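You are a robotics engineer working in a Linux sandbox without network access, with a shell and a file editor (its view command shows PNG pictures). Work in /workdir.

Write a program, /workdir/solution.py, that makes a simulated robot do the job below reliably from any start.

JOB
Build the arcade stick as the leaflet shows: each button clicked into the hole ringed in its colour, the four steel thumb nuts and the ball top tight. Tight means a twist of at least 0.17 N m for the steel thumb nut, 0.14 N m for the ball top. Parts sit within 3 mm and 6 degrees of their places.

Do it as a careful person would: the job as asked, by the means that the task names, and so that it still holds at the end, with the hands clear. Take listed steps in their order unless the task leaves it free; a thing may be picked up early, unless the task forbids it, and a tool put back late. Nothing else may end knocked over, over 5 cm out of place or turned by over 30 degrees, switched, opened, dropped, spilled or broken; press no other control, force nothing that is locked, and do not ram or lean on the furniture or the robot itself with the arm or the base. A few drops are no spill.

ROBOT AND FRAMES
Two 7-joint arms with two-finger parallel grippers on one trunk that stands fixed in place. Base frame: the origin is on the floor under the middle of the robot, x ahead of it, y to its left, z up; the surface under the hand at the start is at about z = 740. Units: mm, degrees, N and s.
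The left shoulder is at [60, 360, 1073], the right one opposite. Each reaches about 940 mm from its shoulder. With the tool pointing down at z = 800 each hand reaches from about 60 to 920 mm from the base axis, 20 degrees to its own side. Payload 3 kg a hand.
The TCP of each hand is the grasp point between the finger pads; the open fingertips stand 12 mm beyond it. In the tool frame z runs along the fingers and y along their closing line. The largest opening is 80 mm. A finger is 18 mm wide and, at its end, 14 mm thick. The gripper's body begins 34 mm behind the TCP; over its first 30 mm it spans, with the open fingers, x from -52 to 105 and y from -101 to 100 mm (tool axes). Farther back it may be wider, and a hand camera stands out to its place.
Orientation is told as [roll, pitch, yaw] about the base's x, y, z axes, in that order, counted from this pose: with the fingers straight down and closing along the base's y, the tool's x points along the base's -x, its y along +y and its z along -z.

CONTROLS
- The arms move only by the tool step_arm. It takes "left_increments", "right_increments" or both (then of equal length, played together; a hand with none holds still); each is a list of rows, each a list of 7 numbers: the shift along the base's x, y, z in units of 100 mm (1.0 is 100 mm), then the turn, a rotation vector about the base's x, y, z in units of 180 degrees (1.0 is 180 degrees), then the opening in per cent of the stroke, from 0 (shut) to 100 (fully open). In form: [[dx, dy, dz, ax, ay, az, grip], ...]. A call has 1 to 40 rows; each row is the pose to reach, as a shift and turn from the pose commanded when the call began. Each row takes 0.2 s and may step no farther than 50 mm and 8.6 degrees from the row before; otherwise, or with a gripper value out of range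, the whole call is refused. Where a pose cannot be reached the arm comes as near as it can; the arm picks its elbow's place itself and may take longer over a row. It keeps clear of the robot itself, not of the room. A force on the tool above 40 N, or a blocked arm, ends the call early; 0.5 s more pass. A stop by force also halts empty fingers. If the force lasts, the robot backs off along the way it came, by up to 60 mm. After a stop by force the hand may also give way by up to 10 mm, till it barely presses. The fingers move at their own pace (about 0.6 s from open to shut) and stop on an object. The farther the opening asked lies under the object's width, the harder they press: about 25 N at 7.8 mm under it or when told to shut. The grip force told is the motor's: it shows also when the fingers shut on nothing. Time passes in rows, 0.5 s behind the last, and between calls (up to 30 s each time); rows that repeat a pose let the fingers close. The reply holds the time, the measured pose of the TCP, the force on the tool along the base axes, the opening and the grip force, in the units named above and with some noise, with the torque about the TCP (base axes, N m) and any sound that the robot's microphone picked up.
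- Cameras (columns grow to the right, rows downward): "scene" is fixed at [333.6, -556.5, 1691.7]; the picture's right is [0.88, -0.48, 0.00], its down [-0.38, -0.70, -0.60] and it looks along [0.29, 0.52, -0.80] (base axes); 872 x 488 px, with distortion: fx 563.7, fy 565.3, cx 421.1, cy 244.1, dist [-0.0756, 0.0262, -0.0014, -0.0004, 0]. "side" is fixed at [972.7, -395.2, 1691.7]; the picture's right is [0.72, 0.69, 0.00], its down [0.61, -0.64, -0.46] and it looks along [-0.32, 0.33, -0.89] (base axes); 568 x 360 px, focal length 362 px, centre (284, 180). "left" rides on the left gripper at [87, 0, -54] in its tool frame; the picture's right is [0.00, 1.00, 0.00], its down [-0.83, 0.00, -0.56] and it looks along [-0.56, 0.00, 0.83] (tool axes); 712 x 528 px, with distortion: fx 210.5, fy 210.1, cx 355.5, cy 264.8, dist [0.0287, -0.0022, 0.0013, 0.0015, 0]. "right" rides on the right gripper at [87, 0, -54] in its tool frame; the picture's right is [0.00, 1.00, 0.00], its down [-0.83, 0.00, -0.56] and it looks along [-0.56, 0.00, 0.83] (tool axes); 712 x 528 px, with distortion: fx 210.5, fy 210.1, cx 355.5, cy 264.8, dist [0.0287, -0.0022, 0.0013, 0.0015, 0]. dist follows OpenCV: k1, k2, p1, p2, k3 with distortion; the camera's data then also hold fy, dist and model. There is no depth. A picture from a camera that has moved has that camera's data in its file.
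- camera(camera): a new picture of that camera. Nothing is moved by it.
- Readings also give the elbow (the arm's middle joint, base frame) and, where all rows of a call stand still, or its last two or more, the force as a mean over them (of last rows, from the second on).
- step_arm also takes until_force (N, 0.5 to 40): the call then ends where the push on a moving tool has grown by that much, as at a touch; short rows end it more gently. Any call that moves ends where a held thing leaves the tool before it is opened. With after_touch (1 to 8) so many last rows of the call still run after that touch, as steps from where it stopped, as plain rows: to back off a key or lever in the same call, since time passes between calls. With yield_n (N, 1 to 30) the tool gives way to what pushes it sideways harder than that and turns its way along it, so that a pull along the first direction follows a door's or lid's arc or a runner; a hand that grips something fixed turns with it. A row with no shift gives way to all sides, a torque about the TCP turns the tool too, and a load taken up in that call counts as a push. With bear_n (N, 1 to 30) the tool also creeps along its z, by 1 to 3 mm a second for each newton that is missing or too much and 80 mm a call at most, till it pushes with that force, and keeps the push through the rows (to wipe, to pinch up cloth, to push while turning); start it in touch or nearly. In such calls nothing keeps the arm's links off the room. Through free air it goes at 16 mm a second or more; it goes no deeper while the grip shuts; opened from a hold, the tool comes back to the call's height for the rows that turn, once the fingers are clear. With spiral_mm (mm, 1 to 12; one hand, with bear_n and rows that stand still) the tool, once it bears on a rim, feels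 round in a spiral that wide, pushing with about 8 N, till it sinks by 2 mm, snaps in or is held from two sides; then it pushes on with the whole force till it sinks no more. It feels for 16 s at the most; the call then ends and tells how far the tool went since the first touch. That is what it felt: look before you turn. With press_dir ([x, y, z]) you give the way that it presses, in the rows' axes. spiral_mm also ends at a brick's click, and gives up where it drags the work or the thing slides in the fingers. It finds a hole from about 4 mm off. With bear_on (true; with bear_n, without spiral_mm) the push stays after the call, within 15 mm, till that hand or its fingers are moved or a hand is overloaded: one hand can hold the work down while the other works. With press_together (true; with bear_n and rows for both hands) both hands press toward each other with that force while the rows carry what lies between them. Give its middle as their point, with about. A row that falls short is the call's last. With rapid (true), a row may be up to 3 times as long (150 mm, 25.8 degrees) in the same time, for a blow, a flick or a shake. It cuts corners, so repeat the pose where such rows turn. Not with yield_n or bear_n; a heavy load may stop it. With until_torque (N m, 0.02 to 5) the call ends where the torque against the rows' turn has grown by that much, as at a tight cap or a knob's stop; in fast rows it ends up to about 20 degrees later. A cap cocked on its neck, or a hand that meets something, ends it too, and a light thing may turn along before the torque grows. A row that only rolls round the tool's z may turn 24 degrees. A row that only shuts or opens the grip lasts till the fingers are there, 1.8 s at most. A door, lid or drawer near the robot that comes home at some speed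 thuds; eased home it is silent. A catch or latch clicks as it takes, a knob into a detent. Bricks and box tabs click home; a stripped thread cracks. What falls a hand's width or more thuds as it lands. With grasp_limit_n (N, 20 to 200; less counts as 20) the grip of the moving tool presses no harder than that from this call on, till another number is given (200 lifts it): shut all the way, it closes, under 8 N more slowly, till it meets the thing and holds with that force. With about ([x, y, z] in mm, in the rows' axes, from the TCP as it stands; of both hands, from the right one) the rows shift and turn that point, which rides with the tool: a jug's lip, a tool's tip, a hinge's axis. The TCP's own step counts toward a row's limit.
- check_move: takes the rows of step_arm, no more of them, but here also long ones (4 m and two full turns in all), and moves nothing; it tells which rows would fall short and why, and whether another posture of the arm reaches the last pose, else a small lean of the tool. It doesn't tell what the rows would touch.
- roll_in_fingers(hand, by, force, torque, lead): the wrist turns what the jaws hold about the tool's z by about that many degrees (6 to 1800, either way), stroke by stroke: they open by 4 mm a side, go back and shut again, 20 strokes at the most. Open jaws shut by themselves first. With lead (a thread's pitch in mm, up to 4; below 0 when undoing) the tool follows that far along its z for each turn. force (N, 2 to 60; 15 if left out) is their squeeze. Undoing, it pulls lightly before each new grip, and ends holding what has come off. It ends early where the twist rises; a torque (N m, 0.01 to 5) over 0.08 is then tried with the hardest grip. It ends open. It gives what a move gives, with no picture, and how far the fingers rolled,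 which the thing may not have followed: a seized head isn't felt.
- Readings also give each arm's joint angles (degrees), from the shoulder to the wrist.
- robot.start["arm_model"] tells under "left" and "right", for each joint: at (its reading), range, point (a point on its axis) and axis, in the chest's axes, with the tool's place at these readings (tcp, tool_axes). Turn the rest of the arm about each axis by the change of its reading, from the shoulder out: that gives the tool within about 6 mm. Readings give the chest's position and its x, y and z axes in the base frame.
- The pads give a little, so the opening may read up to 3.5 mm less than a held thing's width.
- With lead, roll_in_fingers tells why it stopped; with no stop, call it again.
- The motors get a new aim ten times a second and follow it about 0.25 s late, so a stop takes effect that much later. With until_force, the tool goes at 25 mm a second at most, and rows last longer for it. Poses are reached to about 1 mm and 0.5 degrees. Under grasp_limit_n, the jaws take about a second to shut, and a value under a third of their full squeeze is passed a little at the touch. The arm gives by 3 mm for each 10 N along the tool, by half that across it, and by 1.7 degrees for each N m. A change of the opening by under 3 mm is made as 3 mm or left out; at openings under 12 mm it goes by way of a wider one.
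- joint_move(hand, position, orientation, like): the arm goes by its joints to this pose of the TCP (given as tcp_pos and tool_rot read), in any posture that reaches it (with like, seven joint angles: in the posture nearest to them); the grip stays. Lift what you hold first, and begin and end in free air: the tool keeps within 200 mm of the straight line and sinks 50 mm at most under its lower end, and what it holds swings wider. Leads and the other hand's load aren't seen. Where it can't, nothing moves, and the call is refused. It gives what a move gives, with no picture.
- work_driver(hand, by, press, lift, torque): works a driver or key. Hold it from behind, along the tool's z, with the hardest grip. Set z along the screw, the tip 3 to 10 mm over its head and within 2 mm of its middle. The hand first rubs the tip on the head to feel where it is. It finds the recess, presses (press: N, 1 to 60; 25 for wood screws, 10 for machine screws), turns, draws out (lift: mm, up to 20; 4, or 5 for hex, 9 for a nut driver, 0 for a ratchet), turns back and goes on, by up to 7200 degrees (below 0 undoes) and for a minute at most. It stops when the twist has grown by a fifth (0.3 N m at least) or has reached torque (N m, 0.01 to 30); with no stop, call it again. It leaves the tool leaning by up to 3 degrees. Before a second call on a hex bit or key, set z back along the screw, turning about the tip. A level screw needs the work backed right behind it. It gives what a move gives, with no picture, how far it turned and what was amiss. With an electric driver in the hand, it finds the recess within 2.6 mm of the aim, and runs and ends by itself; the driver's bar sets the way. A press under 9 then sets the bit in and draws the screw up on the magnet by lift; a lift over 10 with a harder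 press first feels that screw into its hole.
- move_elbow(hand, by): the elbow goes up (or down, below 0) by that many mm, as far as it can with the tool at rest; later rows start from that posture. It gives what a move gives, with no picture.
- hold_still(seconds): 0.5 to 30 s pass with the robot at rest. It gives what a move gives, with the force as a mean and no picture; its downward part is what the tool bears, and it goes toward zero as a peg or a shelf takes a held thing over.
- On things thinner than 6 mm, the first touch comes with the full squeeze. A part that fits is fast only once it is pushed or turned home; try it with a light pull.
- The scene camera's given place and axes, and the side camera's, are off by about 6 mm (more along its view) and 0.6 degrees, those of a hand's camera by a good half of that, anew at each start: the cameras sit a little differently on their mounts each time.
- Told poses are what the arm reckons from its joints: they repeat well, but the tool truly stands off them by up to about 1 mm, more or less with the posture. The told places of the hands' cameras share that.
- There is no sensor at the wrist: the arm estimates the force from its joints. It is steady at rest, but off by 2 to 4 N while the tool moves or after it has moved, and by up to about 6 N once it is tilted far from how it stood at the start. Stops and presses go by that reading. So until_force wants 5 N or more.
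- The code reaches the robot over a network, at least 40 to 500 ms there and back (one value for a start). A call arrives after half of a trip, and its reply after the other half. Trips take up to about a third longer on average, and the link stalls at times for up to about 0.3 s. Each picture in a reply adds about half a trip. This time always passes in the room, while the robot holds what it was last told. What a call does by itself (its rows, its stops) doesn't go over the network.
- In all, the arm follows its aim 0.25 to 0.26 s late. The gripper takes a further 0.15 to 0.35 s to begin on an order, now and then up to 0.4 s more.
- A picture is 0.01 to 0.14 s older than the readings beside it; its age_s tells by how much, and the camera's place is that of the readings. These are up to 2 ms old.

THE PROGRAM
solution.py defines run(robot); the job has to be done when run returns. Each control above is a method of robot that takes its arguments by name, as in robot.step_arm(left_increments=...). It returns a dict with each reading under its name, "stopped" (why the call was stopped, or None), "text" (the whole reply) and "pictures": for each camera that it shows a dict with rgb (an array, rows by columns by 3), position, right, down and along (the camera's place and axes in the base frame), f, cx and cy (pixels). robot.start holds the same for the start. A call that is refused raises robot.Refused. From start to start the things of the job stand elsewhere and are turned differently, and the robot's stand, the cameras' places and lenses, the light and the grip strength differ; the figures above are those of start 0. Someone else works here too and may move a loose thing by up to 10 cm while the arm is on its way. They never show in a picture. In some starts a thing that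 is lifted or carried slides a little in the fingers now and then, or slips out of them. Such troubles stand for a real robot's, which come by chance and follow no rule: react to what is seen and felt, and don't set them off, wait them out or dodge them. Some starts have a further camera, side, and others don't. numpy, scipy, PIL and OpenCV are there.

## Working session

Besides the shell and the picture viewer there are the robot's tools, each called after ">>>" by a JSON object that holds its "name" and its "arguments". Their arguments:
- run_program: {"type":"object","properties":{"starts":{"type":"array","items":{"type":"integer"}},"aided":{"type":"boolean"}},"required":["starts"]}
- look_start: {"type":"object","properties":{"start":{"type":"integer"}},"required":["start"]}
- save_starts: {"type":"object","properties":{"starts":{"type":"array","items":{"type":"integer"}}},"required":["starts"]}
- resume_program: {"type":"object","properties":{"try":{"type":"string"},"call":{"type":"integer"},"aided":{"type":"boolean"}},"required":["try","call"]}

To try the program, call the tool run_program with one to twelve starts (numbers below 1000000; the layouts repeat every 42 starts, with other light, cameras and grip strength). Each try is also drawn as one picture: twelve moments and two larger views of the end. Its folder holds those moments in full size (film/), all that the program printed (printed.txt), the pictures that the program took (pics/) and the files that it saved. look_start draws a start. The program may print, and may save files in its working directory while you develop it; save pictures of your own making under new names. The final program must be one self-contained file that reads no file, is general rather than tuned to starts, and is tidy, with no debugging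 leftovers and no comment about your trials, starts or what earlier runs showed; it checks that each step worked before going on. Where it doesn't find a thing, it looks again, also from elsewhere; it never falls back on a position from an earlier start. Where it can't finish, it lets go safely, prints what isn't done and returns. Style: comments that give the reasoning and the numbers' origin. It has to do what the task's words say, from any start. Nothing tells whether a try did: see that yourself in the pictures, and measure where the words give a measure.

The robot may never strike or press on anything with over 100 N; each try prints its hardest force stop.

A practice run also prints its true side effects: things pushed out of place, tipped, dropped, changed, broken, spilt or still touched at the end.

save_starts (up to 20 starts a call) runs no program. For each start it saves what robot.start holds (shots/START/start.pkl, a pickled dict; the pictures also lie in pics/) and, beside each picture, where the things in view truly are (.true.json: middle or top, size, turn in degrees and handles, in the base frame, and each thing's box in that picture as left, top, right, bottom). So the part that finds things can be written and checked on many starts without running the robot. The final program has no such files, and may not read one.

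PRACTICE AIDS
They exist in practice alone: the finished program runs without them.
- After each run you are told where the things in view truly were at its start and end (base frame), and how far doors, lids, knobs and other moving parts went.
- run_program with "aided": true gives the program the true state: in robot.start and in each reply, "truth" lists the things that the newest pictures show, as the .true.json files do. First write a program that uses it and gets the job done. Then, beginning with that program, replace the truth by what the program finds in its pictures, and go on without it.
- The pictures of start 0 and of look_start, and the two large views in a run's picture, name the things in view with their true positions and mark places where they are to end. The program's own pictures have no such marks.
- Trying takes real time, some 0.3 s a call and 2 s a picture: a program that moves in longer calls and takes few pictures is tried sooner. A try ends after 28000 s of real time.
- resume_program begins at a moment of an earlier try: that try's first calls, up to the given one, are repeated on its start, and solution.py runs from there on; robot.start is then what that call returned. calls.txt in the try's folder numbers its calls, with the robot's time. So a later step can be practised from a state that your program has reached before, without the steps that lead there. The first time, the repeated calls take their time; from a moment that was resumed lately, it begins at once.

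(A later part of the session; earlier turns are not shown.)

```bash
cd /workdir/dev; cat src/b_models.py; cat src/f_plan.py
```

```text
# ---------------------------------------------------------------- the parts
# Sizes measured on the kit. Each frame has its origin under the part's middle, z up.

STUDS = [(x, y) for x in (-112, 112) for y in (-67, 67)]
LEVER_HOLE = (-76, -4)
BIG_HOLES = [(-18, 8), (-18, -30), (20, 20), (20, -18), (58, 20), (58, -18), (96, 14), (96, -24)]
SMALL_HOLES = [(-8, 58), (26, 58)]
RIM_Z = 46.0          # top of the case's walls, on which the panel lies
PANEL_TOP = 4.0
STUD_TOP = 58.5
SHAFT_TOP = 81.0      # tip of the lever's thread over its own foot
WASHER_PEG = (-66, 0, 22)       # its top, on the tray


def case_shape():
    walls = [Box(-125, 125, side * 77, side * 80, 0, RIM_Z) for side in (-1, 1)]
    walls += [Box(side * 122, side * 125, -80, 80, 0, RIM_Z) for side in (-1, 1)]
    posts = [Box(x / 112 * 102, x / 112 * 122, y / 67 * 57, y / 67 * 77, 0, RIM_Z) for x, y in STUDS]
    studs = [Cylinder(3, RIM_Z, STUD_TOP, x, y) for x, y in STUDS]
    marks = [rectangle(-125, 125, -80, 80, RIM_Z), rectangle(4, 86, -24, 14, 6.4)]     # rim, grey plate
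    marks += [circle(x, -5, 14.3, 5) for x in (12, 78)]           # the board's standoffs
    return Shape(walls + posts + studs + [Box(-122, 122, -77, 77, 0, 6)], marks, drawn=studs)


def panel_shape():
    marks = [circle(x, y, PANEL_TOP, 18) for x, y in BIG_HOLES]     # the coloured rings
    marks += [circle(x, y, PANEL_TOP, 11.8) for x, y in SMALL_HOLES + [LEVER_HOLE]]
    marks += [circle(x, y, PANEL_TOP, 3.5) for x, y in STUDS]
    marks.append(rectangle(-142, 142, -80, 80, PANEL_TOP))
    return Shape([Box(-142, 142, -80, 80, 0, PANEL_TOP)], marks, drawn=[])


def button_shape(body, flange, plunger):
    """Body, flange and plunger, with their rounded rims where pictures show them; the top is at 30."""
    return Shape([Cylinder(body, 0.9, 22.6, taper=1.5), Cylinder(flange, 22.6, 24), Cylinder(plunger, 24, 29)])


def tray_shape():
    """The wooden tray, with pegs for the washer and the sleeve and two rails for the board."""
    props = [Cylinder(5, 6, 22, -66), Cylinder(3.3, 6, 21, -22), Box(22, 27, -12, 12, 6, 15), Box(64, 69, -12, 12, 6, 15)]
    return Shape([Box(-95, 95, -35, 35, 0, 6)] + props, [rectangle(-95, 95, -35, 35, 6)], drawn=props)


def board_shape():
    """The circuit board with its USB socket and its long connector."""
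    solids = [Box(-40, 40, -18, 18, 0, 1.7), Box(10, 22, 2, 17, 1.7, 11.7), Box(-22, 22, -16, -9, 1.7, 10.7)]
    return Shape(solids, [circle(-33, 0, 1.7, 1.9), circle(33, 0, 1.7, 2.9)], drawn=solids[:1])


def lever_shape():
    solids = [Box(-28, 28, -28, 28, 0, 25.5), Cylinder(10.5, 25.5, 33), Cylinder(4.5, 33, 73), Cylinder(3, 73, SHAFT_TOP)]
    return Shape(solids, [rectangle(-28, 28, -28, 28, 25.5)], drawn=solids[2:])


TABLE, RED, YELLOW, BLUE, DARK, PALE, WOOD, UNSEEN = range(8)       # kinds of colour in a picture


@dataclasses.dataclass(eq=False)
class Kind:
    name: str
    count: int
    shape: Shape
    colours: tuple      # what its pixels look like; the first is the commonest
    size: tuple         # length and width seen from above; no width for a round thing
    levels: tuple       # heights over its foot that its body fills
    feet: tuple = (0,)  # heights over the table at which it may be found


def button_kind(name, colour):
    return Kind(name + " button", 2, button_shape(14.6, 16.5, 12.2), (colour,), (31, 0), (10, 23))


CASE = Kind("case", 1, case_shape(), (DARK, PALE), (250, 160), (4, 44))
PANEL = Kind("panel", 1, panel_shape(), (PALE, DARK), (284, 160), (4,), feet=(26,))
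TRAY = Kind("tray", 1, tray_shape(), (WOOD, DARK, BLUE), (190, 70), (6,))
BOARD = Kind("board", 1, board_shape(), (BLUE, PALE, DARK), (80, 36), (2,), feet=(2, 9, 16))
LEVER = Kind("lever", 1, lever_shape(), (PALE, DARK), (56, 56), (10, 25))
NUT = Kind("thumb nut", 4, Shape([Cylinder(8, 0, 3.5), Cylinder(11, 3.5, 12.7)], [circle(0, 0, 12.7, 2.8)]),
           (PALE, DARK), (22, 0), (7, 12))
SLEEVE = Kind("sleeve", 1, Shape([Cylinder(6.6, 0, 34.8)], [circle(0, 0, 34.8, 4.7)]), (DARK,), (13.5, 0), (10, 30),
              feet=(0, 6))
WASHER = Kind("washer", 1, Shape([Cylinder(19, 0, 2)], [circle(0, 0, 2, 7.3)]), (DARK,), (38, 0), (2,), feet=(16, 6, 0))
BALL = Kind("ball top", 1, Shape([Sphere(16.85, 16)]), (RED,), (34, 0), (16,))
SMALL_BUTTON = Kind("black button", 2, button_shape(11.6, 13.5, 9.4), (DARK,), (25, 0), (10, 23))
BUTTONS = {colour: button_kind(name, colour)
           for name, colour in (("red", RED), ("yellow", YELLOW), ("blue", BLUE), ("white", PALE))}
LEAFLET = Kind("leaflet", 1, Shape([Box(-150, 150, -210, 210, -2, 0)], [rectangle(-150, 150, -210, 210, 0)], drawn=[]),
               (PALE,), (310, 420), (0,))
PANEL_REST = Kind("panel's rest", 1, Shape([Box(-142, 142, -80, 80, -4, 0)]), (DARK,), (0, 0), (0,))
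KINDS = [CASE, PANEL, TRAY, BOARD, LEVER, *BUTTONS.values(), SMALL_BUTTON, BALL, NUT, SLEEVE, WASHER]


@dataclasses.dataclass(eq=False)
class Part:
    kind: Kind
    pose: np.ndarray
    score: float = 1.0

    @property
    def shape(self):
        return self.kind.shape


# ---------------------------------------------------------------- the gripper, in the tool's frame

TIP = 12.0      # the fingertips stand this far beyond the TCP


@functools.lru_cache(maxsize=64)
def finger_boxes(opening):
    """Each finger is 14 thick at its pad and flares to 26 on its way up to the body."""
    half = opening / 2
    return [Box(-9, 9, side * (half + inner), side * (half + outer), z0, z1) for side in (-1, 1)
            for inner, outer, z0, z1 in ((0, 14.3, -5.2, TIP), (6, 19, -11, -5.2), (10, 23, -17, -11), (12, 26.3, -36, -17))]


def finger_shape(opening):
    """What hides things from the hand's camera, which sees a pad end 9.6 beyond the TCP."""
    boxes = copy.deepcopy(finger_boxes(opening))
    for box in boxes:
        box.high[2] = min(box.high[2], 9.6)
    return Shape(boxes + [Box(-60, 33, -102, 102, -120, -37)])


def pad_shape(opening):
    """The dark pads' clearest edges: toward the finger, at the tip and at the far upper corner."""
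    edges = [((8.4, 1.5, 9.6), (8.4, 8, 9.6)), ((8.4, 9.4, -4), (8.4, 9.4, 8.5)),
             ((-7.5, 8, -5.8), (7.5, 8, -5.8)), ((-8.4, 1.5, -5.8), (-8.4, 7.5, -5.8))]
    ends = np.array(edges) + [0, opening / 2, 0]
    return Shape([], [line(*pair * [1, side, 1]) for pair in ends for side in (-1, 1)])


# ---------------------------------------------------------------- choosing grasps

ANY_YAW = tuple(range(0, 360, 15))
SOME_LEAN = tuple(range(-20, 21, 5))


@dataclasses.dataclass
class Grip:
    """A way to hold a part that lets it be set in."""
    place: tuple            # the TCP in the part's frame
    width: float            # what the shut fingers read
    opening: float          # the opening to go down with, and to let go
    yaws: tuple = ANY_YAW
    leans: tuple = (0,)     # about the closing line, for reach or room

    def hold(self, yaw, lean):
        """The tool in the part's frame. It leans about a point 5 mm up the pads, and rises
        where a finger's corner would come down on what lies under the part."""
        x, y, z = self.place
        angle, floor = math.radians(abs(lean)), min(z - TIP, 3)
        pivot = max(z - TIP + 5, floor + 5 * math.cos(angle) + 9 * math.sin(angle))
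        return upright(x, y, pivot, yaw) @ turn(0, lean, 0) @ shift(0, 0, TIP - 5) @ DOWN


GRIPS = {
    BOARD: [Grip((0, 0, 12.6), 34.9, 46, (0, 180))],
    LEVER: [Grip((0, 0, 62), 8.8, 26, leans=SOME_LEAN)],
    PANEL: [Grip((0.85, -5.25, 4), 20, 32, (58, 238))],       # the web between two holes at its middle
    NUT: [Grip((0, 0, 13.2), 21.3, 32)],
    # Held by its plunger, a button is pushed home by the fingertips on its flange.
    SMALL_BUTTON: [Grip((0, 0, 37), 18, 25)],
    **{kind: [Grip((0, 0, 37), 23.2, 30)] for kind in BUTTONS.values()},
    SLEEVE: [Grip((0, 0, 32), 12.8, 24, leans=SOME_LEAN)],
    WASHER: [Grip((0, 0, 9), 36.4, 48, leans=SOME_LEAN), Grip((0, 0, 12), 36.4, 48)],   # off its peg, or off the table
    BALL: [Grip((0, 0, 19.7), 31.9, 44)],
}

# The gripper's rounded body in four steps, the block on its back, the camera in two, and the wrist.
HAND = [Box(-15, 15, -93, 93, -100, -34), Box(-18, 18, -102, 102, -100, -38), Box(-24, 24, -104, 104, -100, -48),
        Box(-32, 32, -104, 104, -100, -64), Box(-53, 0, -21, 21, -100, -45), Box(74, 98, -16, 16, -100, -49),
        Box(0, 106, -16, 16, -130, -58), Box(-80, 80, -80, 80, -300, -100)]
LEAST_ROOM = 2.0        # twice the usual error of a found part
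MOST_DROP = 4.0         # a part may be let go this far over the table, where the fingertips reach below it
BARRED = 100.0          # a cost that no usable grasp comes near


def skyline(parts):
    """The highest point of these parts over every 2 mm cell: all that a hand from above can meet."""
    points = np.concatenate([carry(part.pose, part.shape.cloud) for part in parts])
    points = points[np.argsort(-points[:, 2])]
    return points[np.unique(np.round(points[:, :2] / 2) @ [1, 10000], return_index=True)[1]]


def lowest(tool, boxes):
    return min(carry(tool, box.corners)[:, 2].min() for box in boxes)


def room(tool, opening, obstacles):
    """The least gap between the gripper and the table or obstacles, up to 25 mm.

    The fingertips may come right down to what lies under them. The body is given 3 mm extra,
    since the things that it passes over are known less well.
    """
    fingers, local = finger_boxes(opening), carry(inverse(tool), obstacles)
    local = local[(local[:, 2] < TIP + 0.3) & (np.abs(local[:, :2]).max(1) < 131)]
    near = local[(np.abs(local[:, 0]) < 34) & (np.abs(local[:, 1]) < opening / 2 + 52)]
    high = local[local[:, 2] < -6]
    return min(*(box.distance(near).min(initial=25) for box in fingers),
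               *(box.distance(high).min(initial=28) - 3 for box in HAND),
               lowest(tool, HAND) - TABLE_Z, 10 * (lowest(tool, fingers) - TABLE_Z + 0.5))


def pinch(cloud, tool):
    """What the fingers get hold of when they shut on a cloud of points with the tool about here.

    Gives the tool centred on it, the width, and a flaw that is 0 for a square hold at the
    pads' middle and 3 or more where the thing might squirt out or be missed.
    """
    local = carry(inverse(tool), cloud)
    swept = local[(np.abs(local[:, 0]) < 10.5) & (local[:, 2] > -6.5) & (local[:, 2] < TIP + 1)]
    sure = swept[(np.abs(swept[:, 0]) < 7.5) & (swept[:, 2] > -3.5) & (swept[:, 2] < TIP - 2.5)]
    if len(sure) < 2 or np.ptp(sure[:, 1]) < 5:
        return tool, 0.0, math.inf
    low, high = sure[:, 1].min(), sure[:, 1].max()
    sides = [sure[np.abs(sure[:, 1] - face) < 1][:, ::2] for face in (low, high)]       # where each pad touches
    askew = np.linalg.norm(sides[0][:, None] - sides[1], axis=2).min() / (high - low)
    astray = max(np.linalg.norm(side.mean(0) - [0, 3]) for side in sides)
    flaw = 8 * askew + (np.ptp(swept[:, 1]) - (high - low)) + (astray / 5) ** 2
    return tool @ shift(0, (low + high) / 2, 0), high - low, flaw


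@dataclasses.dataclass
class Grasp:
    cost: float
    arm: Arm
    part: Part
    hold: np.ndarray        # the tool in the part's frame
    width: float
    opening: float
    mounts: bool            # a Grip; other grasps only take the part to a better spot
    target: np.ndarray = None

    @property
    def tool(self):
        return self.part.pose @ self.hold

    @property
    def standoff(self):
        """How far back along its z the tool has the fingertips 10 mm clear of the part."""
        local = carry(inverse(self.hold), self.part.shape.cloud)
        return TIP + 10 - local[np.abs(local[:, 0]) < 15, 2].min()


class Planner:
    """Rates ways to take a part by reach and room. shunned: tool poses at which a grasp has failed."""

    def __init__(self, arms, part, others, shunned, way_out=np.eye(4)):
        self.arms, self.part, self.shunned, self.way_out = arms, part, shunned, way_out
        self.obstacles, self.known = skyline(others), {}
        self.nearby = self.obstacles[np.linalg.norm(self.obstacles - part.pose[:3, 3], axis=1) < 220]

    def cost(self, arm, tool, opening, obstacles):
        """Under BARRED where the pose will do; beyond that it still tells how much is amiss."""
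        amiss = arm.overreach(tool)
        if amiss > 12:
            return math.inf
        space, stretch, twist = room(tool, opening, obstacles), arm.stretch(tool), abs(arm.twist(tool))
        amiss = max(amiss, 0) + max(LEAST_ROOM - space, 0)
        return (10 / max(space, LEAST_ROOM) + max(0, stretch - 660) / 30 + 0.3 * (twist / YAW_PLAY) ** 4
                + max(0, twist - 135) / 10 + (BARRED + amiss) * (amiss > 0))

    def rated(self, arm, hold, width, opening, mounts, extra):
        tool = self.part.pose @ hold
        failures = sum(gap(tool, bad) < 25 and np.linalg.norm(rotvec_of(inverse(bad) @ tool)) < 25 for bad in self.shunned)
        cost = self.cost(arm, tool, opening, self.nearby) + extra + 3 * failures
        if cost < BARRED and gap(self.way_out, np.eye(4)) > 0:
            cost += self.cost(arm, self.way_out @ tool, width + 2, self.nearby)
        return Grasp(cost, arm, self.part, hold, width, opening, mounts)

    def grips(self):
        for grip, arm in itertools.product(GRIPS[self.part.kind], self.arms):
            for yaw, lean in itertools.product(grip.yaws, grip.leans):
                yield self.rated(arm, grip.hold(yaw, lean), grip.width, grip.opening, True, abs(lean) / 6)

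    def pinches(self):
        """Any hold will do to set a part aside. Holds are drawn at random, and the best are varied.

        A hold is the pads' middle, and the hand's yaw, its lean about the closing line and its roll.
        """
        chance, cloud = np.random.default_rng(len(self.shunned)), carry(self.part.pose, self.part.shape.cloud)
        back, tried, lies = inverse(self.part.pose), [], self.lies()

        def rate(draw):
            tool = upright(*draw[:4]) @ turn(0, draw[4], 0) @ turn(draw[5], 0, 0) @ shift(0, 0, 3) @ DOWN
            arms = [arm for arm in self.arms if arm.overreach(tool) < 30]
            tool, width, flaw = pinch(cloud, tool) if arms else (tool, 0, math.inf)
            if flaw < 8 and width < 68:
                below = max(0, -max(lowest(lie @ back @ tool, finger_boxes(round(width + 9))) for lie in lies))
                extra = (flaw + below / 2 + BARRED * (flaw > 3 or below > MOST_DROP) + abs(draw[4]) / 15
                         + abs(draw[5]) / 6 + np.linalg.norm(tool[:2, 3] - cloud[:, :2].mean(0)) / 25)
                tried.extend((self.rated(arm, back @ tool, width - 0.8, round(width + 9), False, extra), draw) for arm in arms)

        for _ in range(5000):
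            rate(np.array([*chance.choice(cloud) + chance.normal(0, 2, 3), chance.uniform(0, 360),
                           chance.uniform(-40, 55), chance.normal(0, 12)]))
        for scale in (1, 1, 0.7, 0.7, 0.4, 0.4):
            for _, draw in sorted(tried, key=lambda pair: pair[0].cost)[:40] * 6:
                rate(draw + scale * chance.normal(0, [2, 2, 1.5, 6, 5, 4]))
        return [grasp for grasp, _ in tried]

    def lies(self):
        """How the part may be stood on the plane z = 0. It may keep a little of its tilt: it then falls flat."""
        lying = self.part.pose
        axis, most = unit(np.cross(UP, lying[:3, 2])), min(tilt_of(lying), 25 if self.part.kind is BOARD else 10)
        poses = [turn(*(tilt - tilt_of(lying)) * axis) @ shift(*-lying[:3, 3]) @ lying
                 for tilt in span(0, most if most > 5 else 0, 12)]
        return [raised(pose, -carry(pose, self.part.shape.cloud)[:, 2].min()) for pose in poses]

    def rests(self, spot):
        return [upright(*spot, TABLE_Z, yaw) @ lie for lie in self.lies() for yaw in range(0, 360, 30)]

    def errands(self, grasps, targets):
        """The best of these grasps, each with the target that suits its arm best."""
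        for grasp in sorted(grasps, key=lambda grasp: grasp.cost)[:80]:
            if grasp.cost < BARRED:
                more, index = min((self.end_cost(grasp, target @ grasp.hold) + tilt_of(target) / 10, k)
                                  for k, target in enumerate(targets))
                if more < BARRED:
                    yield dataclasses.replace(grasp, cost=grasp.cost + more, target=targets[index])

    def end_cost(self, grasp, tool):
        drop = min(MOST_DROP, max(0, TABLE_Z - lowest(tool, finger_boxes(grasp.opening))))
        key = grasp.arm.name, grasp.opening, (np.round(tool, 2) + 0.0).tobytes()
            self.known[key] = self.cost(grasp.arm, raised(tool, drop), grasp.opening, self.obstacles) + drop / 2

    def has_way(self, grasp):
        """Whether the hand also has room on its way down to the part, up with it and down to the target."""
        ways = [grasp.tool @ shift(0, 0, -grasp.standoff * share) for share in (0.5, 1)]
        ways += [raised(end, z) for end in (ways[1], self.way_out @ grasp.tool, grasp.target @ grasp.hold) for z in (12, 25, 50)]
        return all(room(tool, grasp.opening, self.obstacles) >= LEAST_ROOM for tool in ways)
```

```bash
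cd /workdir/dev; cat tr.sh; cat traces.py; ./tr.sh 043_start8 "ball top mounting" | head -120
```

```text
#!/bin/bash
# tr.sh run [from-pattern] : condensed trace
awk -v p="${2:-.}" '$0~p{f=1} f' /workdir/runs/$1/trace.txt | grep -v -E "pick ok|lower ok|click ok|screw ok|put_down ok" | cut -c1-${W:-150}
trace(Bench,'survey',lambda r,s:'case '+pp(s.built[0].pose)+' mounts '+' '.join(str(a.mount[:3,3])+str(rotvec_of(a.mount@inverse(a.told_mount))) for a in s.arms))
trace(Bench,'take_stock',lambda r,s,*a:'; '.join(f'{p.kind.name[:6]} {p.pose[0,3]:.0f},{p.pose[1,3]:.0f} {p.score:.2f}' for p in s.loose)+' MISSING '+str([k.name for k in KINDS if k.count>sum(p.kind is k for p in s.loose+s.built+s.fixtures)]))
trace(Bench,'best_grasp',lambda g,s,parts,targets=None,ignored=():f'{parts[0].kind.name} mounting={bool(targets)} '+(f'{g.arm.name} cost {g.cost:.1f} w{g.width:.1f} at {pp(g.part.pose@g.hold)} to {pp(g.target@g.hold)}' if g else 'none'))
trace(Bench,'follow',lambda r,s,p,v,reach:pp(p.pose)+f' {LAST[0].score:.2f} {r}')
LAST=[None]
_ex=examine
def examine(*a,**k):
    LAST[0]=_ex(*a,**k); return LAST[0]
trace(Bench,'fit_held',lambda r,s,a,*x,**k:f'{a.held.pose[:3,3]} {rotvec_of(a.held.pose@DOWN)} {a.held.score:.2f} w{a.read("grip_width")} f{a.read("finger_force")}')
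trace(Job,'check_held',lambda r,s,a,*x,**k:f'{a.held.pose[:3,3]} {rotvec_of(a.held.pose@DOWN)} {a.held.score:.2f} w{a.read("grip_width")}')
trace(Job,'locate',lambda r,s,*a,**k:pp(s.built[0].pose))
trace(Job,'locate_shaft',lambda r,s,*a,**k:str(carry(inverse(s.built[0].pose),s.built_part(LEVER).pose[:3,3])))
trace(Arm,'touch',lambda r,a,*x,**k:f'left {r:.1f} {pp(a.told())} F{a.read("contact_force")} {"stop" if a.reply["stopped"] else ""} '+' '.join(l for l in a.reply['text'].split('\n') if 'heard' in l))
for _n in ('mount','lower','click','screw','put_down','pick'): trace(Job if hasattr(Job,_n) and _n in Job.__dict__ else Bench,_n,lambda r,*a,**k:'ok')
trace(Job,'recover',lambda r,s:'done')
trace(Job,'read_rings',lambda r,s:str([k.name[:3] for k in s.rings.values()]))
trace(Arm,'can_follow',lambda r,a,p:'' if r else 'NO '+TAPE.log[-1][2]['text'][:120])
trace(Arm,'lift_elbow',lambda r,a:str(a.read('joint angles').round()) if TAPE.log[-1][0]=='move_elbow' else '')
1057 1720s best_grasp ball top mounting=True right cost 0.9 w31.9 at (574.9,-302.5,759.1) y45.0 t0.0 to (593.3,68.3,838.1) y75.0 t0.0
1060 1725s follow (574.5,-303.1,739.3) y0.0 t0.0 0.92 True
1062 1728s follow (574.5,-303.2,739.1) y0.0 t0.0 0.97 True
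1065 1734s touch left 0.8 (574.8,-302.9,759.6) y45.1 t0.2 F[-2.2  0.7  0.7]  
1067 1736s fit_held [ 0.38 -0.   19.65] [ 0.14 -0.17 45.14] 0.96 w32.3 f42.0
1070 1743s check_held [ 0.39 -0.01 19.66] [ 0.14 -0.17 45.14] 0.69 w32.3
1070 1743s locate (597.6,-8.2,739.5) y-90.0 t0.0
1070 1743s locate_shaft trace error AttributeError("'Job' object has no attribute 'built_part'")
1072 1746s check_held [ 0.39 -0.02 19.65] [ 0.14 -0.17 45.14] 0.65 w32.3
1072 1746s locate_shaft trace error AttributeError("'Job' object has no attribute 'built_part'")
1077 1753s touch left 5.0 (597.6,65.0,846.2) y-126.2 t0.4 F[-2.2  1.2  0.4] stop 
1082 1759s touch left 5.8 (593.6,68.0,845.5) y-126.1 t0.1 F[-2.6  1.3  0.4] stop 
1087 1765s touch left 6.0 (593.8,68.3,845.7) y-126.1 t0.1 F[-3.2  0.2  0. ] stop 
1092 1771s touch left 6.0 (594.1,67.6,845.7) y-126.1 t0.2 F[-3.2  1.3 -0.7] stop 
1097 1777s touch left 5.9 (593.4,67.6,845.6) y-126.1 t0.5 F[-2.9 -0.1 -0.2] stop 
1102 1784s touch left 5.5 (593.5,67.0,845.2) y-126.5 t0.2 F[-2.2  2.  -0.5] stop 
1107 1790s touch left 5.9 (592.6,68.1,845.6) y-126.0 t0.2 F[-2.3  0.3 -0.9] stop 
1112 1796s touch left 5.9 (593.2,68.3,845.6) y-126.0 t0.2 F[-3.  -0.2 -0.6] stop 
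1117 1802s touch left 6.5 (594.7,69.6,846.2) y-126.4 t0.4 F[-3.1 -1.1 -0.6] stop 
1122 1808s touch left 6.2 (594.6,68.4,845.9) y-126.0 t0.2 F[-2.5  0.6  0. ] stop 
1127 1814s touch left 6.3 (595.0,67.4,846.0) y-125.9 t0.3 F[-1.8  1.2 -1.3] stop 
1132 1820s touch left 6.0 (594.4,66.5,845.7) y-126.1 t0.1 F[-4.5  3.9 -1.5] stop 
1137 1827s touch left 5.9 (593.1,66.3,845.6) y-126.0 t0.8 F[-2.1  2.1 -0.6] stop 
1142 1833s touch left 5.7 (592.2,66.9,845.4) y-126.4 t0.3 F[-2.3  0.7 -0.1] stop 
1147 1839s touch left 5.6 (592.0,67.5,845.3) y-126.0 t0.2 F[-2.6  1.1 -1.8] stop 
1152 1846s touch left 5.9 (591.9,68.4,845.6) y-126.0 t0.4 F[-2.7  1.1  1. ] stop 
1157 1852s touch left 5.8 (593.0,68.8,845.5) y-126.0 t0.2 F[-1.8 -0.2  0.8] stop 
1162 1858s touch left 6.1 (593.6,69.3,845.8) y-126.1 t0.3 F[-3.1  0.2 -0.5] stop 
1163 1859s lower TROUBLE the ball top does not go in
1163 1859s mount TROUBLE the ball top does not go in
1168 1871s touch left 7.8 (366.9,60.4,759.5) y-126.1 t0.3 F[-1.5  1.7  0.3] stop 
1169 1872s recover done
1170 1872s best_grasp ball top mounting=True right cost 0.9 w31.9 at (367.2,60.7,759.7) y98.8 t0.0 to (593.6,68.1,838.2) y75.0 t0.0
1173 1879s follow (367.3,60.2,739.9) y-171.2 t0.0 0.91 True
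1175 1882s follow (367.4,60.0,739.3) y-171.2 t0.0 0.99 True
1177 1887s touch left -0.1 (367.5,59.4,758.9) y98.7 t0.3 F[-1.9  1.6  0.5]  
1179 1889s fit_held [-1.53 -0.05 19.19] [  0.01   0.25 -90.07] 1.00 w32.3 f41.9
1182 1895s check_held [-1.52 -0.05 19.12] [  0.01   0.25 -90.07] 0.58 w32.3
1182 1895s locate (597.6,-8.1,739.4) y-90.0 t0.0
1182 1895s locate_shaft trace error AttributeError("'Job' object has no attribute 'built_part'")
1184 1898s check_held [-1.52 -0.05 20.64] [  0.01   0.25 -90.07] 0.62 w32.3
1184 1898s locate_shaft trace error AttributeError("'Job' object has no attribute 'built_part'")
1189 1905s touch left 3.5 (599.1,67.4,845.6) y-126.3 t0.4 F[-2.2  0.7  0.1] stop 
1194 1912s touch left 4.6 (594.7,70.5,845.2) y-126.3 t0.3 F[-1.4  0.4 -0.2] stop 
1199 1918s touch left 5.3 (595.7,71.7,845.9) y-126.3 t0.2 F[-2.5  0.1  0.2] stop 
1203 1923s touch left 5.3 (596.0,70.8,845.9) y-126.4 t0.2 F[-2.2  2.2 -0.6] stop 
1208 1929s touch left 4.6 (594.9,69.2,845.3) y-126.5 t0.1 F[-3.   1.4  0.1] stop 
1213 1935s touch left 4.8 (594.9,69.8,845.4) y-126.0 t0.4 F[-2.1  0.   0.7] stop 
1218 1941s touch left 4.8 (594.8,70.4,845.4) y-126.4 t0.3 F[-2.8  0.6  0.9] stop 
1223 1948s touch left 5.3 (594.7,71.6,845.9) y-126.4 t0.1 F[-1.9  1.2  1. ] stop 
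1228 1954s touch left 5.3 (596.0,72.0,845.9) y-126.4 t0.1 F[-3.   2.  -1.6] stop 
1233 1960s touch left 5.4 (596.2,71.0,846.0) y-126.4 t0.3 F[-4.4  2.4  0. ] stop 
1238 1966s touch left 5.1 (596.2,70.2,845.7) y-126.3 t0.2 F[-3.6  1.5 -0.8] stop 
1243 1972s touch left 4.7 (595.7,69.8,845.3) y-126.3 t0.7 F[-3.9  1.1  0.2] stop 
1248 1978s touch left 4.3 (595.3,68.9,845.0) y-126.3 t0.1 F[-3.2 -0.1  1.1] stop 
1253 1984s touch left 4.4 (594.0,69.2,845.1) y-126.3 t0.0 F[-1.5  0.2  0.1] stop 
1258 1990s touch left 4.2 (593.2,70.0,844.8) y-126.4 t0.2 F[-2.6 -0.2  0.8] stop 
1263 1997s touch left 4.9 (594.1,71.1,845.5) y-126.4 t0.4 F[-3.5  0.3 -0.7] stop 
1268 2002s touch left 4.9 (594.3,72.0,845.5) y-126.3 t0.2 F[-2.   1.7 -1.2] stop 
1273 2009s touch left 5.0 (595.0,72.0,845.6) y-126.4 t0.4 F[-1.8  1.6  1.7] stop 
1274 2010s lower TROUBLE the ball top does not go in
1274 2010s mount TROUBLE the ball top does not go in
1279 2022s touch left 6.4 (368.3,61.7,759.0) y-126.4 t0.0 F[-3.3  0.1  0.7] stop 
1280 2024s recover done
1281 2024s best_grasp ball top mounting=True right cost 0.9 w31.9 at (367.4,60.5,759.7) y98.7 t0.0 to (594.1,69.3,838.1) y75.0 t0.0
1284 2030s follow (368.2,60.1,739.8) y-36.3 t0.0 0.99 True
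1286 2033s follow (368.1,60.0,739.3) y-36.3 t0.0 0.99 True
1289 2040s touch left -0.4 (368.2,59.5,758.6) y98.9 t0.2 F[-2.4  0.5  1.3]  
1291 2042s fit_held [-0.93 -0.07 18.62] [ -0.01  -0.21 135.23] 0.93 w32.8 f41.9
1294 2048s check_held [-0.92 -0.07 18.63] [ -0.01  -0.21 135.23] 0.56 w32.8
1294 2048s locate (597.3,-8.1,739.4) y-90.1 t0.0
1294 2048s locate_shaft trace error AttributeError("'Job' object has no attribute 'built_part'")
1296 2050s check_held [-0.93 -0.07 19.9 ] [ -0.01  -0.21 135.23] 0.65 w32.8
1296 2050s locate_shaft trace error AttributeError("'Job' object has no attribute 'built_part'")
1300 2056s touch left 3.9 (598.9,66.9,845.2) y-125.9 t0.4 F[-4.3 -0.3  1.3] stop 
1305 2063s touch left 5.4 (595.1,70.0,845.3) y-126.4 t0.1 F[-2.7  0.4 -0.7] stop 
1310 2069s touch left 5.5 (595.1,70.8,845.4) y-126.0 t0.2 F[-1.3 -0.6 -0.7] stop 
1314 2074s touch left 5.3 (595.5,70.0,845.2) y-126.0 t0.0 F[-2.6  0.3 -0.7] stop 
1319 2080s touch left 4.9 (595.2,69.4,844.8) y-125.9 t0.3 F[-2.1 -0.1  0.4] stop 
1324 2087s touch left 4.8 (594.5,69.4,844.7) y-125.9 t0.1 F[-1.   1.5  0.2] stop 
1329 2093s touch left 5.0 (593.9,69.6,844.9) y-126.1 t0.4 F[ 0.3  0.5 -1.3] stop 
1334 2099s touch left 5.1 (594.6,70.6,845.0) y-126.2 t0.2 F[-3.   0.9 -1.3] stop 
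1339 2105s touch left 5.4 (595.9,71.4,845.3) y-125.7 t0.2 F[-4.4  1.3  0.1] stop 
1344 2111s touch left 5.3 (596.4,70.3,845.2) y-126.2 t0.2 F[-2.5  0.6  0. ] stop 
1349 2117s touch left 5.0 (595.4,69.5,844.9) y-125.7 t0.2 F[-3.3  0.5  0.3] stop 
1354 2124s touch left 5.6 (596.6,68.9,845.5) y-126.2 t0.2 F[-2.1  0.5  0.1] stop 
1359 2130s touch left 4.8 (594.5,68.7,844.7) y-126.0 t0.1 F[-3.9  0.2  0.6] stop 
1363 2135s touch left 4.6 (594.1,68.7,844.5) y-126.0 t0.1 F[-3.3  0.2  1.2] stop 
1368 2141s touch left 4.7 (593.4,69.4,844.6) y-126.0 t0.1 F[-2.2  0.9 -0.7] stop 
1373 2147s touch left 4.7 (593.3,69.9,844.6) y-126.1 t0.1 F[-1.7 -0.6  0.7] stop 
1378 2154s touch left 5.0 (593.7,70.3,844.9) y-126.0 t0.1 F[-2.4  1.1  1.4] stop 
1383 2160s touch left 5.2 (594.9,71.3,845.1) y-126.1 t0.1 F[-3.2 -0.2 -1.9] stop 
1384 2161s lower TROUBLE the ball top does not go in
1384 2161s mount TROUBLE the ball top does not go in
1389 2173s touch left 6.6 (367.4,61.7,758.5) y-126.1 t0.3 F[-2.7  1.1 -0.3] stop 
1390 2174s recover done
```

```bash
cd /workdir/dev; cat v1.py; cat t16.py; cat lg.py; cat x5.py; ls /workdir/runs | tail -40; ls /workdir/runs/043_start8 | head -20
```

```text
import sys,glob,pickle,cv2,numpy as np
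# usage: v1.py run call[:x0,y0,x1,y1] ...   shows pictures (turned upright) of those calls
from lib import *
def pics(run):
    d=glob.glob('/workdir/runs/'+run)[0]; log=pickle.load(open(d+'/log.pkl','rb'))
    cams=[i for i,(a,_,r) in enumerate(log) if a=='camera' and d.split('/')[-1] in d and os.path.dirname(next(iter(r['pictures'].values()))['file'])==os.path.dirname(next(iter([r for a,_,r in log if a=='camera'][-1]['pictures'].values()))['file'])]
    fs=sorted(glob.glob(d+'/pics/*.png'),key=lambda f:int(os.path.basename(f).split('_')[0]))
    return dict(zip(cams,fs[len(fs)-len(cams):]))
import os
if __name__=='__main__':
    P=pics(sys.argv[1]); ims=[]; k=float(os.environ.get('K',1.5)); box=os.environ.get('BOX','180,130,540,420')
    for a in sys.argv[2:]:
        c,_,b=a.partition(':'); c=int(c); c=min(P,key=lambda i:abs(i-c)+0.1*(i>c))
        x0,y0,x1,y1=map(int,(b or box).split(',')); im=cv2.imread(P[c])[...,::-1][::-1,::-1]
        im=(255*(im[y0:y1,x0:x1]/255.)**0.75).astype(np.uint8)
        ims.append(label(cv2.resize(im,None,fx=k,fy=k,interpolation=cv2.INTER_CUBIC),c))
    save(tile(ims,int(os.environ.get('W',1400))))
from t4 import *
import re
def mount_from_trace(run,h):
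    t=[l for l in open(glob.glob('/workdir/runs/'+run)[0]+'/trace.txt') if ' survey case' in l][0]
    v=[np.array(x.split(),float) for x in re.findall(r'\[([^\]]*)\]',t)]
    return v[0:2] if h=='right' else v[2:4]
def view_at(run,call):
    for i,h,f,tint in all_views(run):
        if i==call:
            tint[h]=np.zeros(2); v=f(); p,r=mount_from_trace(run,h); M=inverse(v.tool)@v.camera; M=turn(*r)@M; M[:3,3]=p; v.mount_at(M); return v
if __name__=='__main__':
  for run,c in (('039_start6',123),('039_start6',126),('039_start5',117),('039_start5',120),('039_start8',101),('039_start8',104),('039_start2',148)):
    v=view_at(run,c).from_tool(); P0=shift(-3.95,3.51,3.61)@turn(0,0,58)@DOWN
    R=[]
    for ry in range(-8,9,2):
        for z in (0,3,6):
            p,s=fit(PANEL.shape,shift(0,0,z)@turn(0,ry,0)@P0,[v],(2,1,2,1,2,2),8)
            R.append((s,ry,z,p))
    R.sort(key=lambda r:-r[0]); s,ry,z,p=R[0]; print(run,c,round(s,2),p[:3,3],rotvec_of(p@inverse(P0)),sum(r[0]>s-0.05 for r in R),[ (r[1],r[2]) for r in R if r[0]>s-0.05])
import sys,glob,pickle,numpy as np
d=glob.glob('/workdir/runs/'+sys.argv[1])[0]; log=pickle.load(open(d+'/log.pkl','rb'))
for a in sys.argv[2:]:
    lo,_,hi=a.partition('-')
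    for i in range(int(lo),min(len(log),int(hi or lo)+1)):
        n,k,r=log[i]
        if n=='step_arm' or 'hand' in k:
            h=k.get('hand') or ('left' if 'left_increments' in k else 'right'); rows=k.get(h+'_increments',[[0]*7]); l=np.array(rows[-1])*[100,100,100,180,180,180,.8]
            ex={a:b for a,b in k.items() if 'incr' not in a}
            print(i,f"{r['time_s']:.0f}s",h[0],n if n!='step_arm' else f'{len(rows)}x{np.round(l,1).tolist()}',ex or '','|',*[r[h+'_'+x] for x in ('tcp_pos','tool_rot','contact_force','moment','grip_width')],np.round(r[h+'_joint angles']).astype(int).tolist(),(r['stopped'] or '')[24:70],*[x for x in r['text'].split('\n') if x.startswith(('heard','note','fingers rolled','strokes','stopped: the t')) or 'short' in x])
        else: print(i,n)

def raw(robot):
    robot=robot.r
    st=dict(robot.start); st['pictures']={h:robot.camera(camera=h)['pictures'][h] for h in ('left','right')}
    class R:
        start=st
        def __getattr__(s,n): return getattr(robot,n)
    return robot,Arm(R(),'right'),Arm(R(),'left')
def _run(robot):
    robot,r,l=raw(robot); r.opening=0
    def yaw(tag):
        t=robot.camera(camera='right')['truth']; t=t['things'] if isinstance(t,dict) else t
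        n=[x for x in t if 'nut' in x['name'] and np.hypot(x['centre'][0]-528,x['centre'][1]-112)<10]; p=[x for x in t if 'panel' in x['name']]
        print(tag,[x['yaw'] for x in n],[x['yaw'] for x in p],r.read('grip_width'))
    T=r.told(); print(pp(T))
    r.grip(30); yaw('start')
    # slide force
    r.move(raised(T,5)); r.grip(0)
    for d in range(0,13,1):
        r.aim=r.aim.copy(); a=r.aim_for(raised(T,5-d)); robot_reply=robot.step_arm(**r.steps([(a,0)]*3)); r.reply=robot_reply; r.aim=a
        print(d,r.read('tcp_pos')[2],r.read('contact_force')[2],end=' | ')
        if robot_reply['stopped']: r.aim=r.aim_for(r.told()); break
    print()
    r.move(raised(T,0),opening=30,rest=3)
    def at(deg,z=0): return r.aim_for(raised(shift(*T[:3,3])@turn(0,0,deg)@shift(*-T[:3,3])@T,z))
    def back(z=0,op=32): 
        r.play([(r.aim,op)]*4); cur=r.aim[5]-at(0)[5]; r.play([(at(d,z),op) for d in np.linspace(cur,276,14)[1:]])
    for tq in (0.15,0.2,0.25,0.3,0.35):
        back(); r.grip(0)
        why=r.play([(at(276-d),0) for d in range(1,30)],until_torque=tq); print('until',tq,bool(why),round(r.aim[5]-at(276)[5],1))
    back(); yaw('after slow')
    for k in range(3):
        back(0,50)
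        r.play([(at(276-23*j),50 if j%4==1 else 0) for j in range(1,13)]); r.grip(32); yaw('hammer')
    for tq in (0.2,0.25,0.3):
        back(); r.reply=robot.roll_in_fingers(hand='right',by=60,torque=tq,lead=1.0,force=25); r.aim=r.aim_for(r.told()); r.opening=float(r.read('grip_width'))
        print('roll',tq,[x for x in r.reply['text'].split('\n') if x.startswith(('fingers r','strokes','stopped'))]); yaw('roll')
025_start5
025_start7
025_start9
027_start0
028_start0
028_start5
029_start0
030_start0
031_start0
032_start0
033_start0
033_start41
033_start5
033_start7
034_start1
034_start13
034_start18
034_start20
034_start4
034_start41
034_start5
034_start7
035_start7
036_start7
037_start7
038_start7
039_start2
039_start5
039_start6
039_start8
040_start2
040_start5
040_start6
040_start8
041_start6
042_start2
043_start2
043_start5
043_start6
043_start8
calls.txt
film
film.png
log.pkl
pics
printed.txt
solution.py
trace.txt
```

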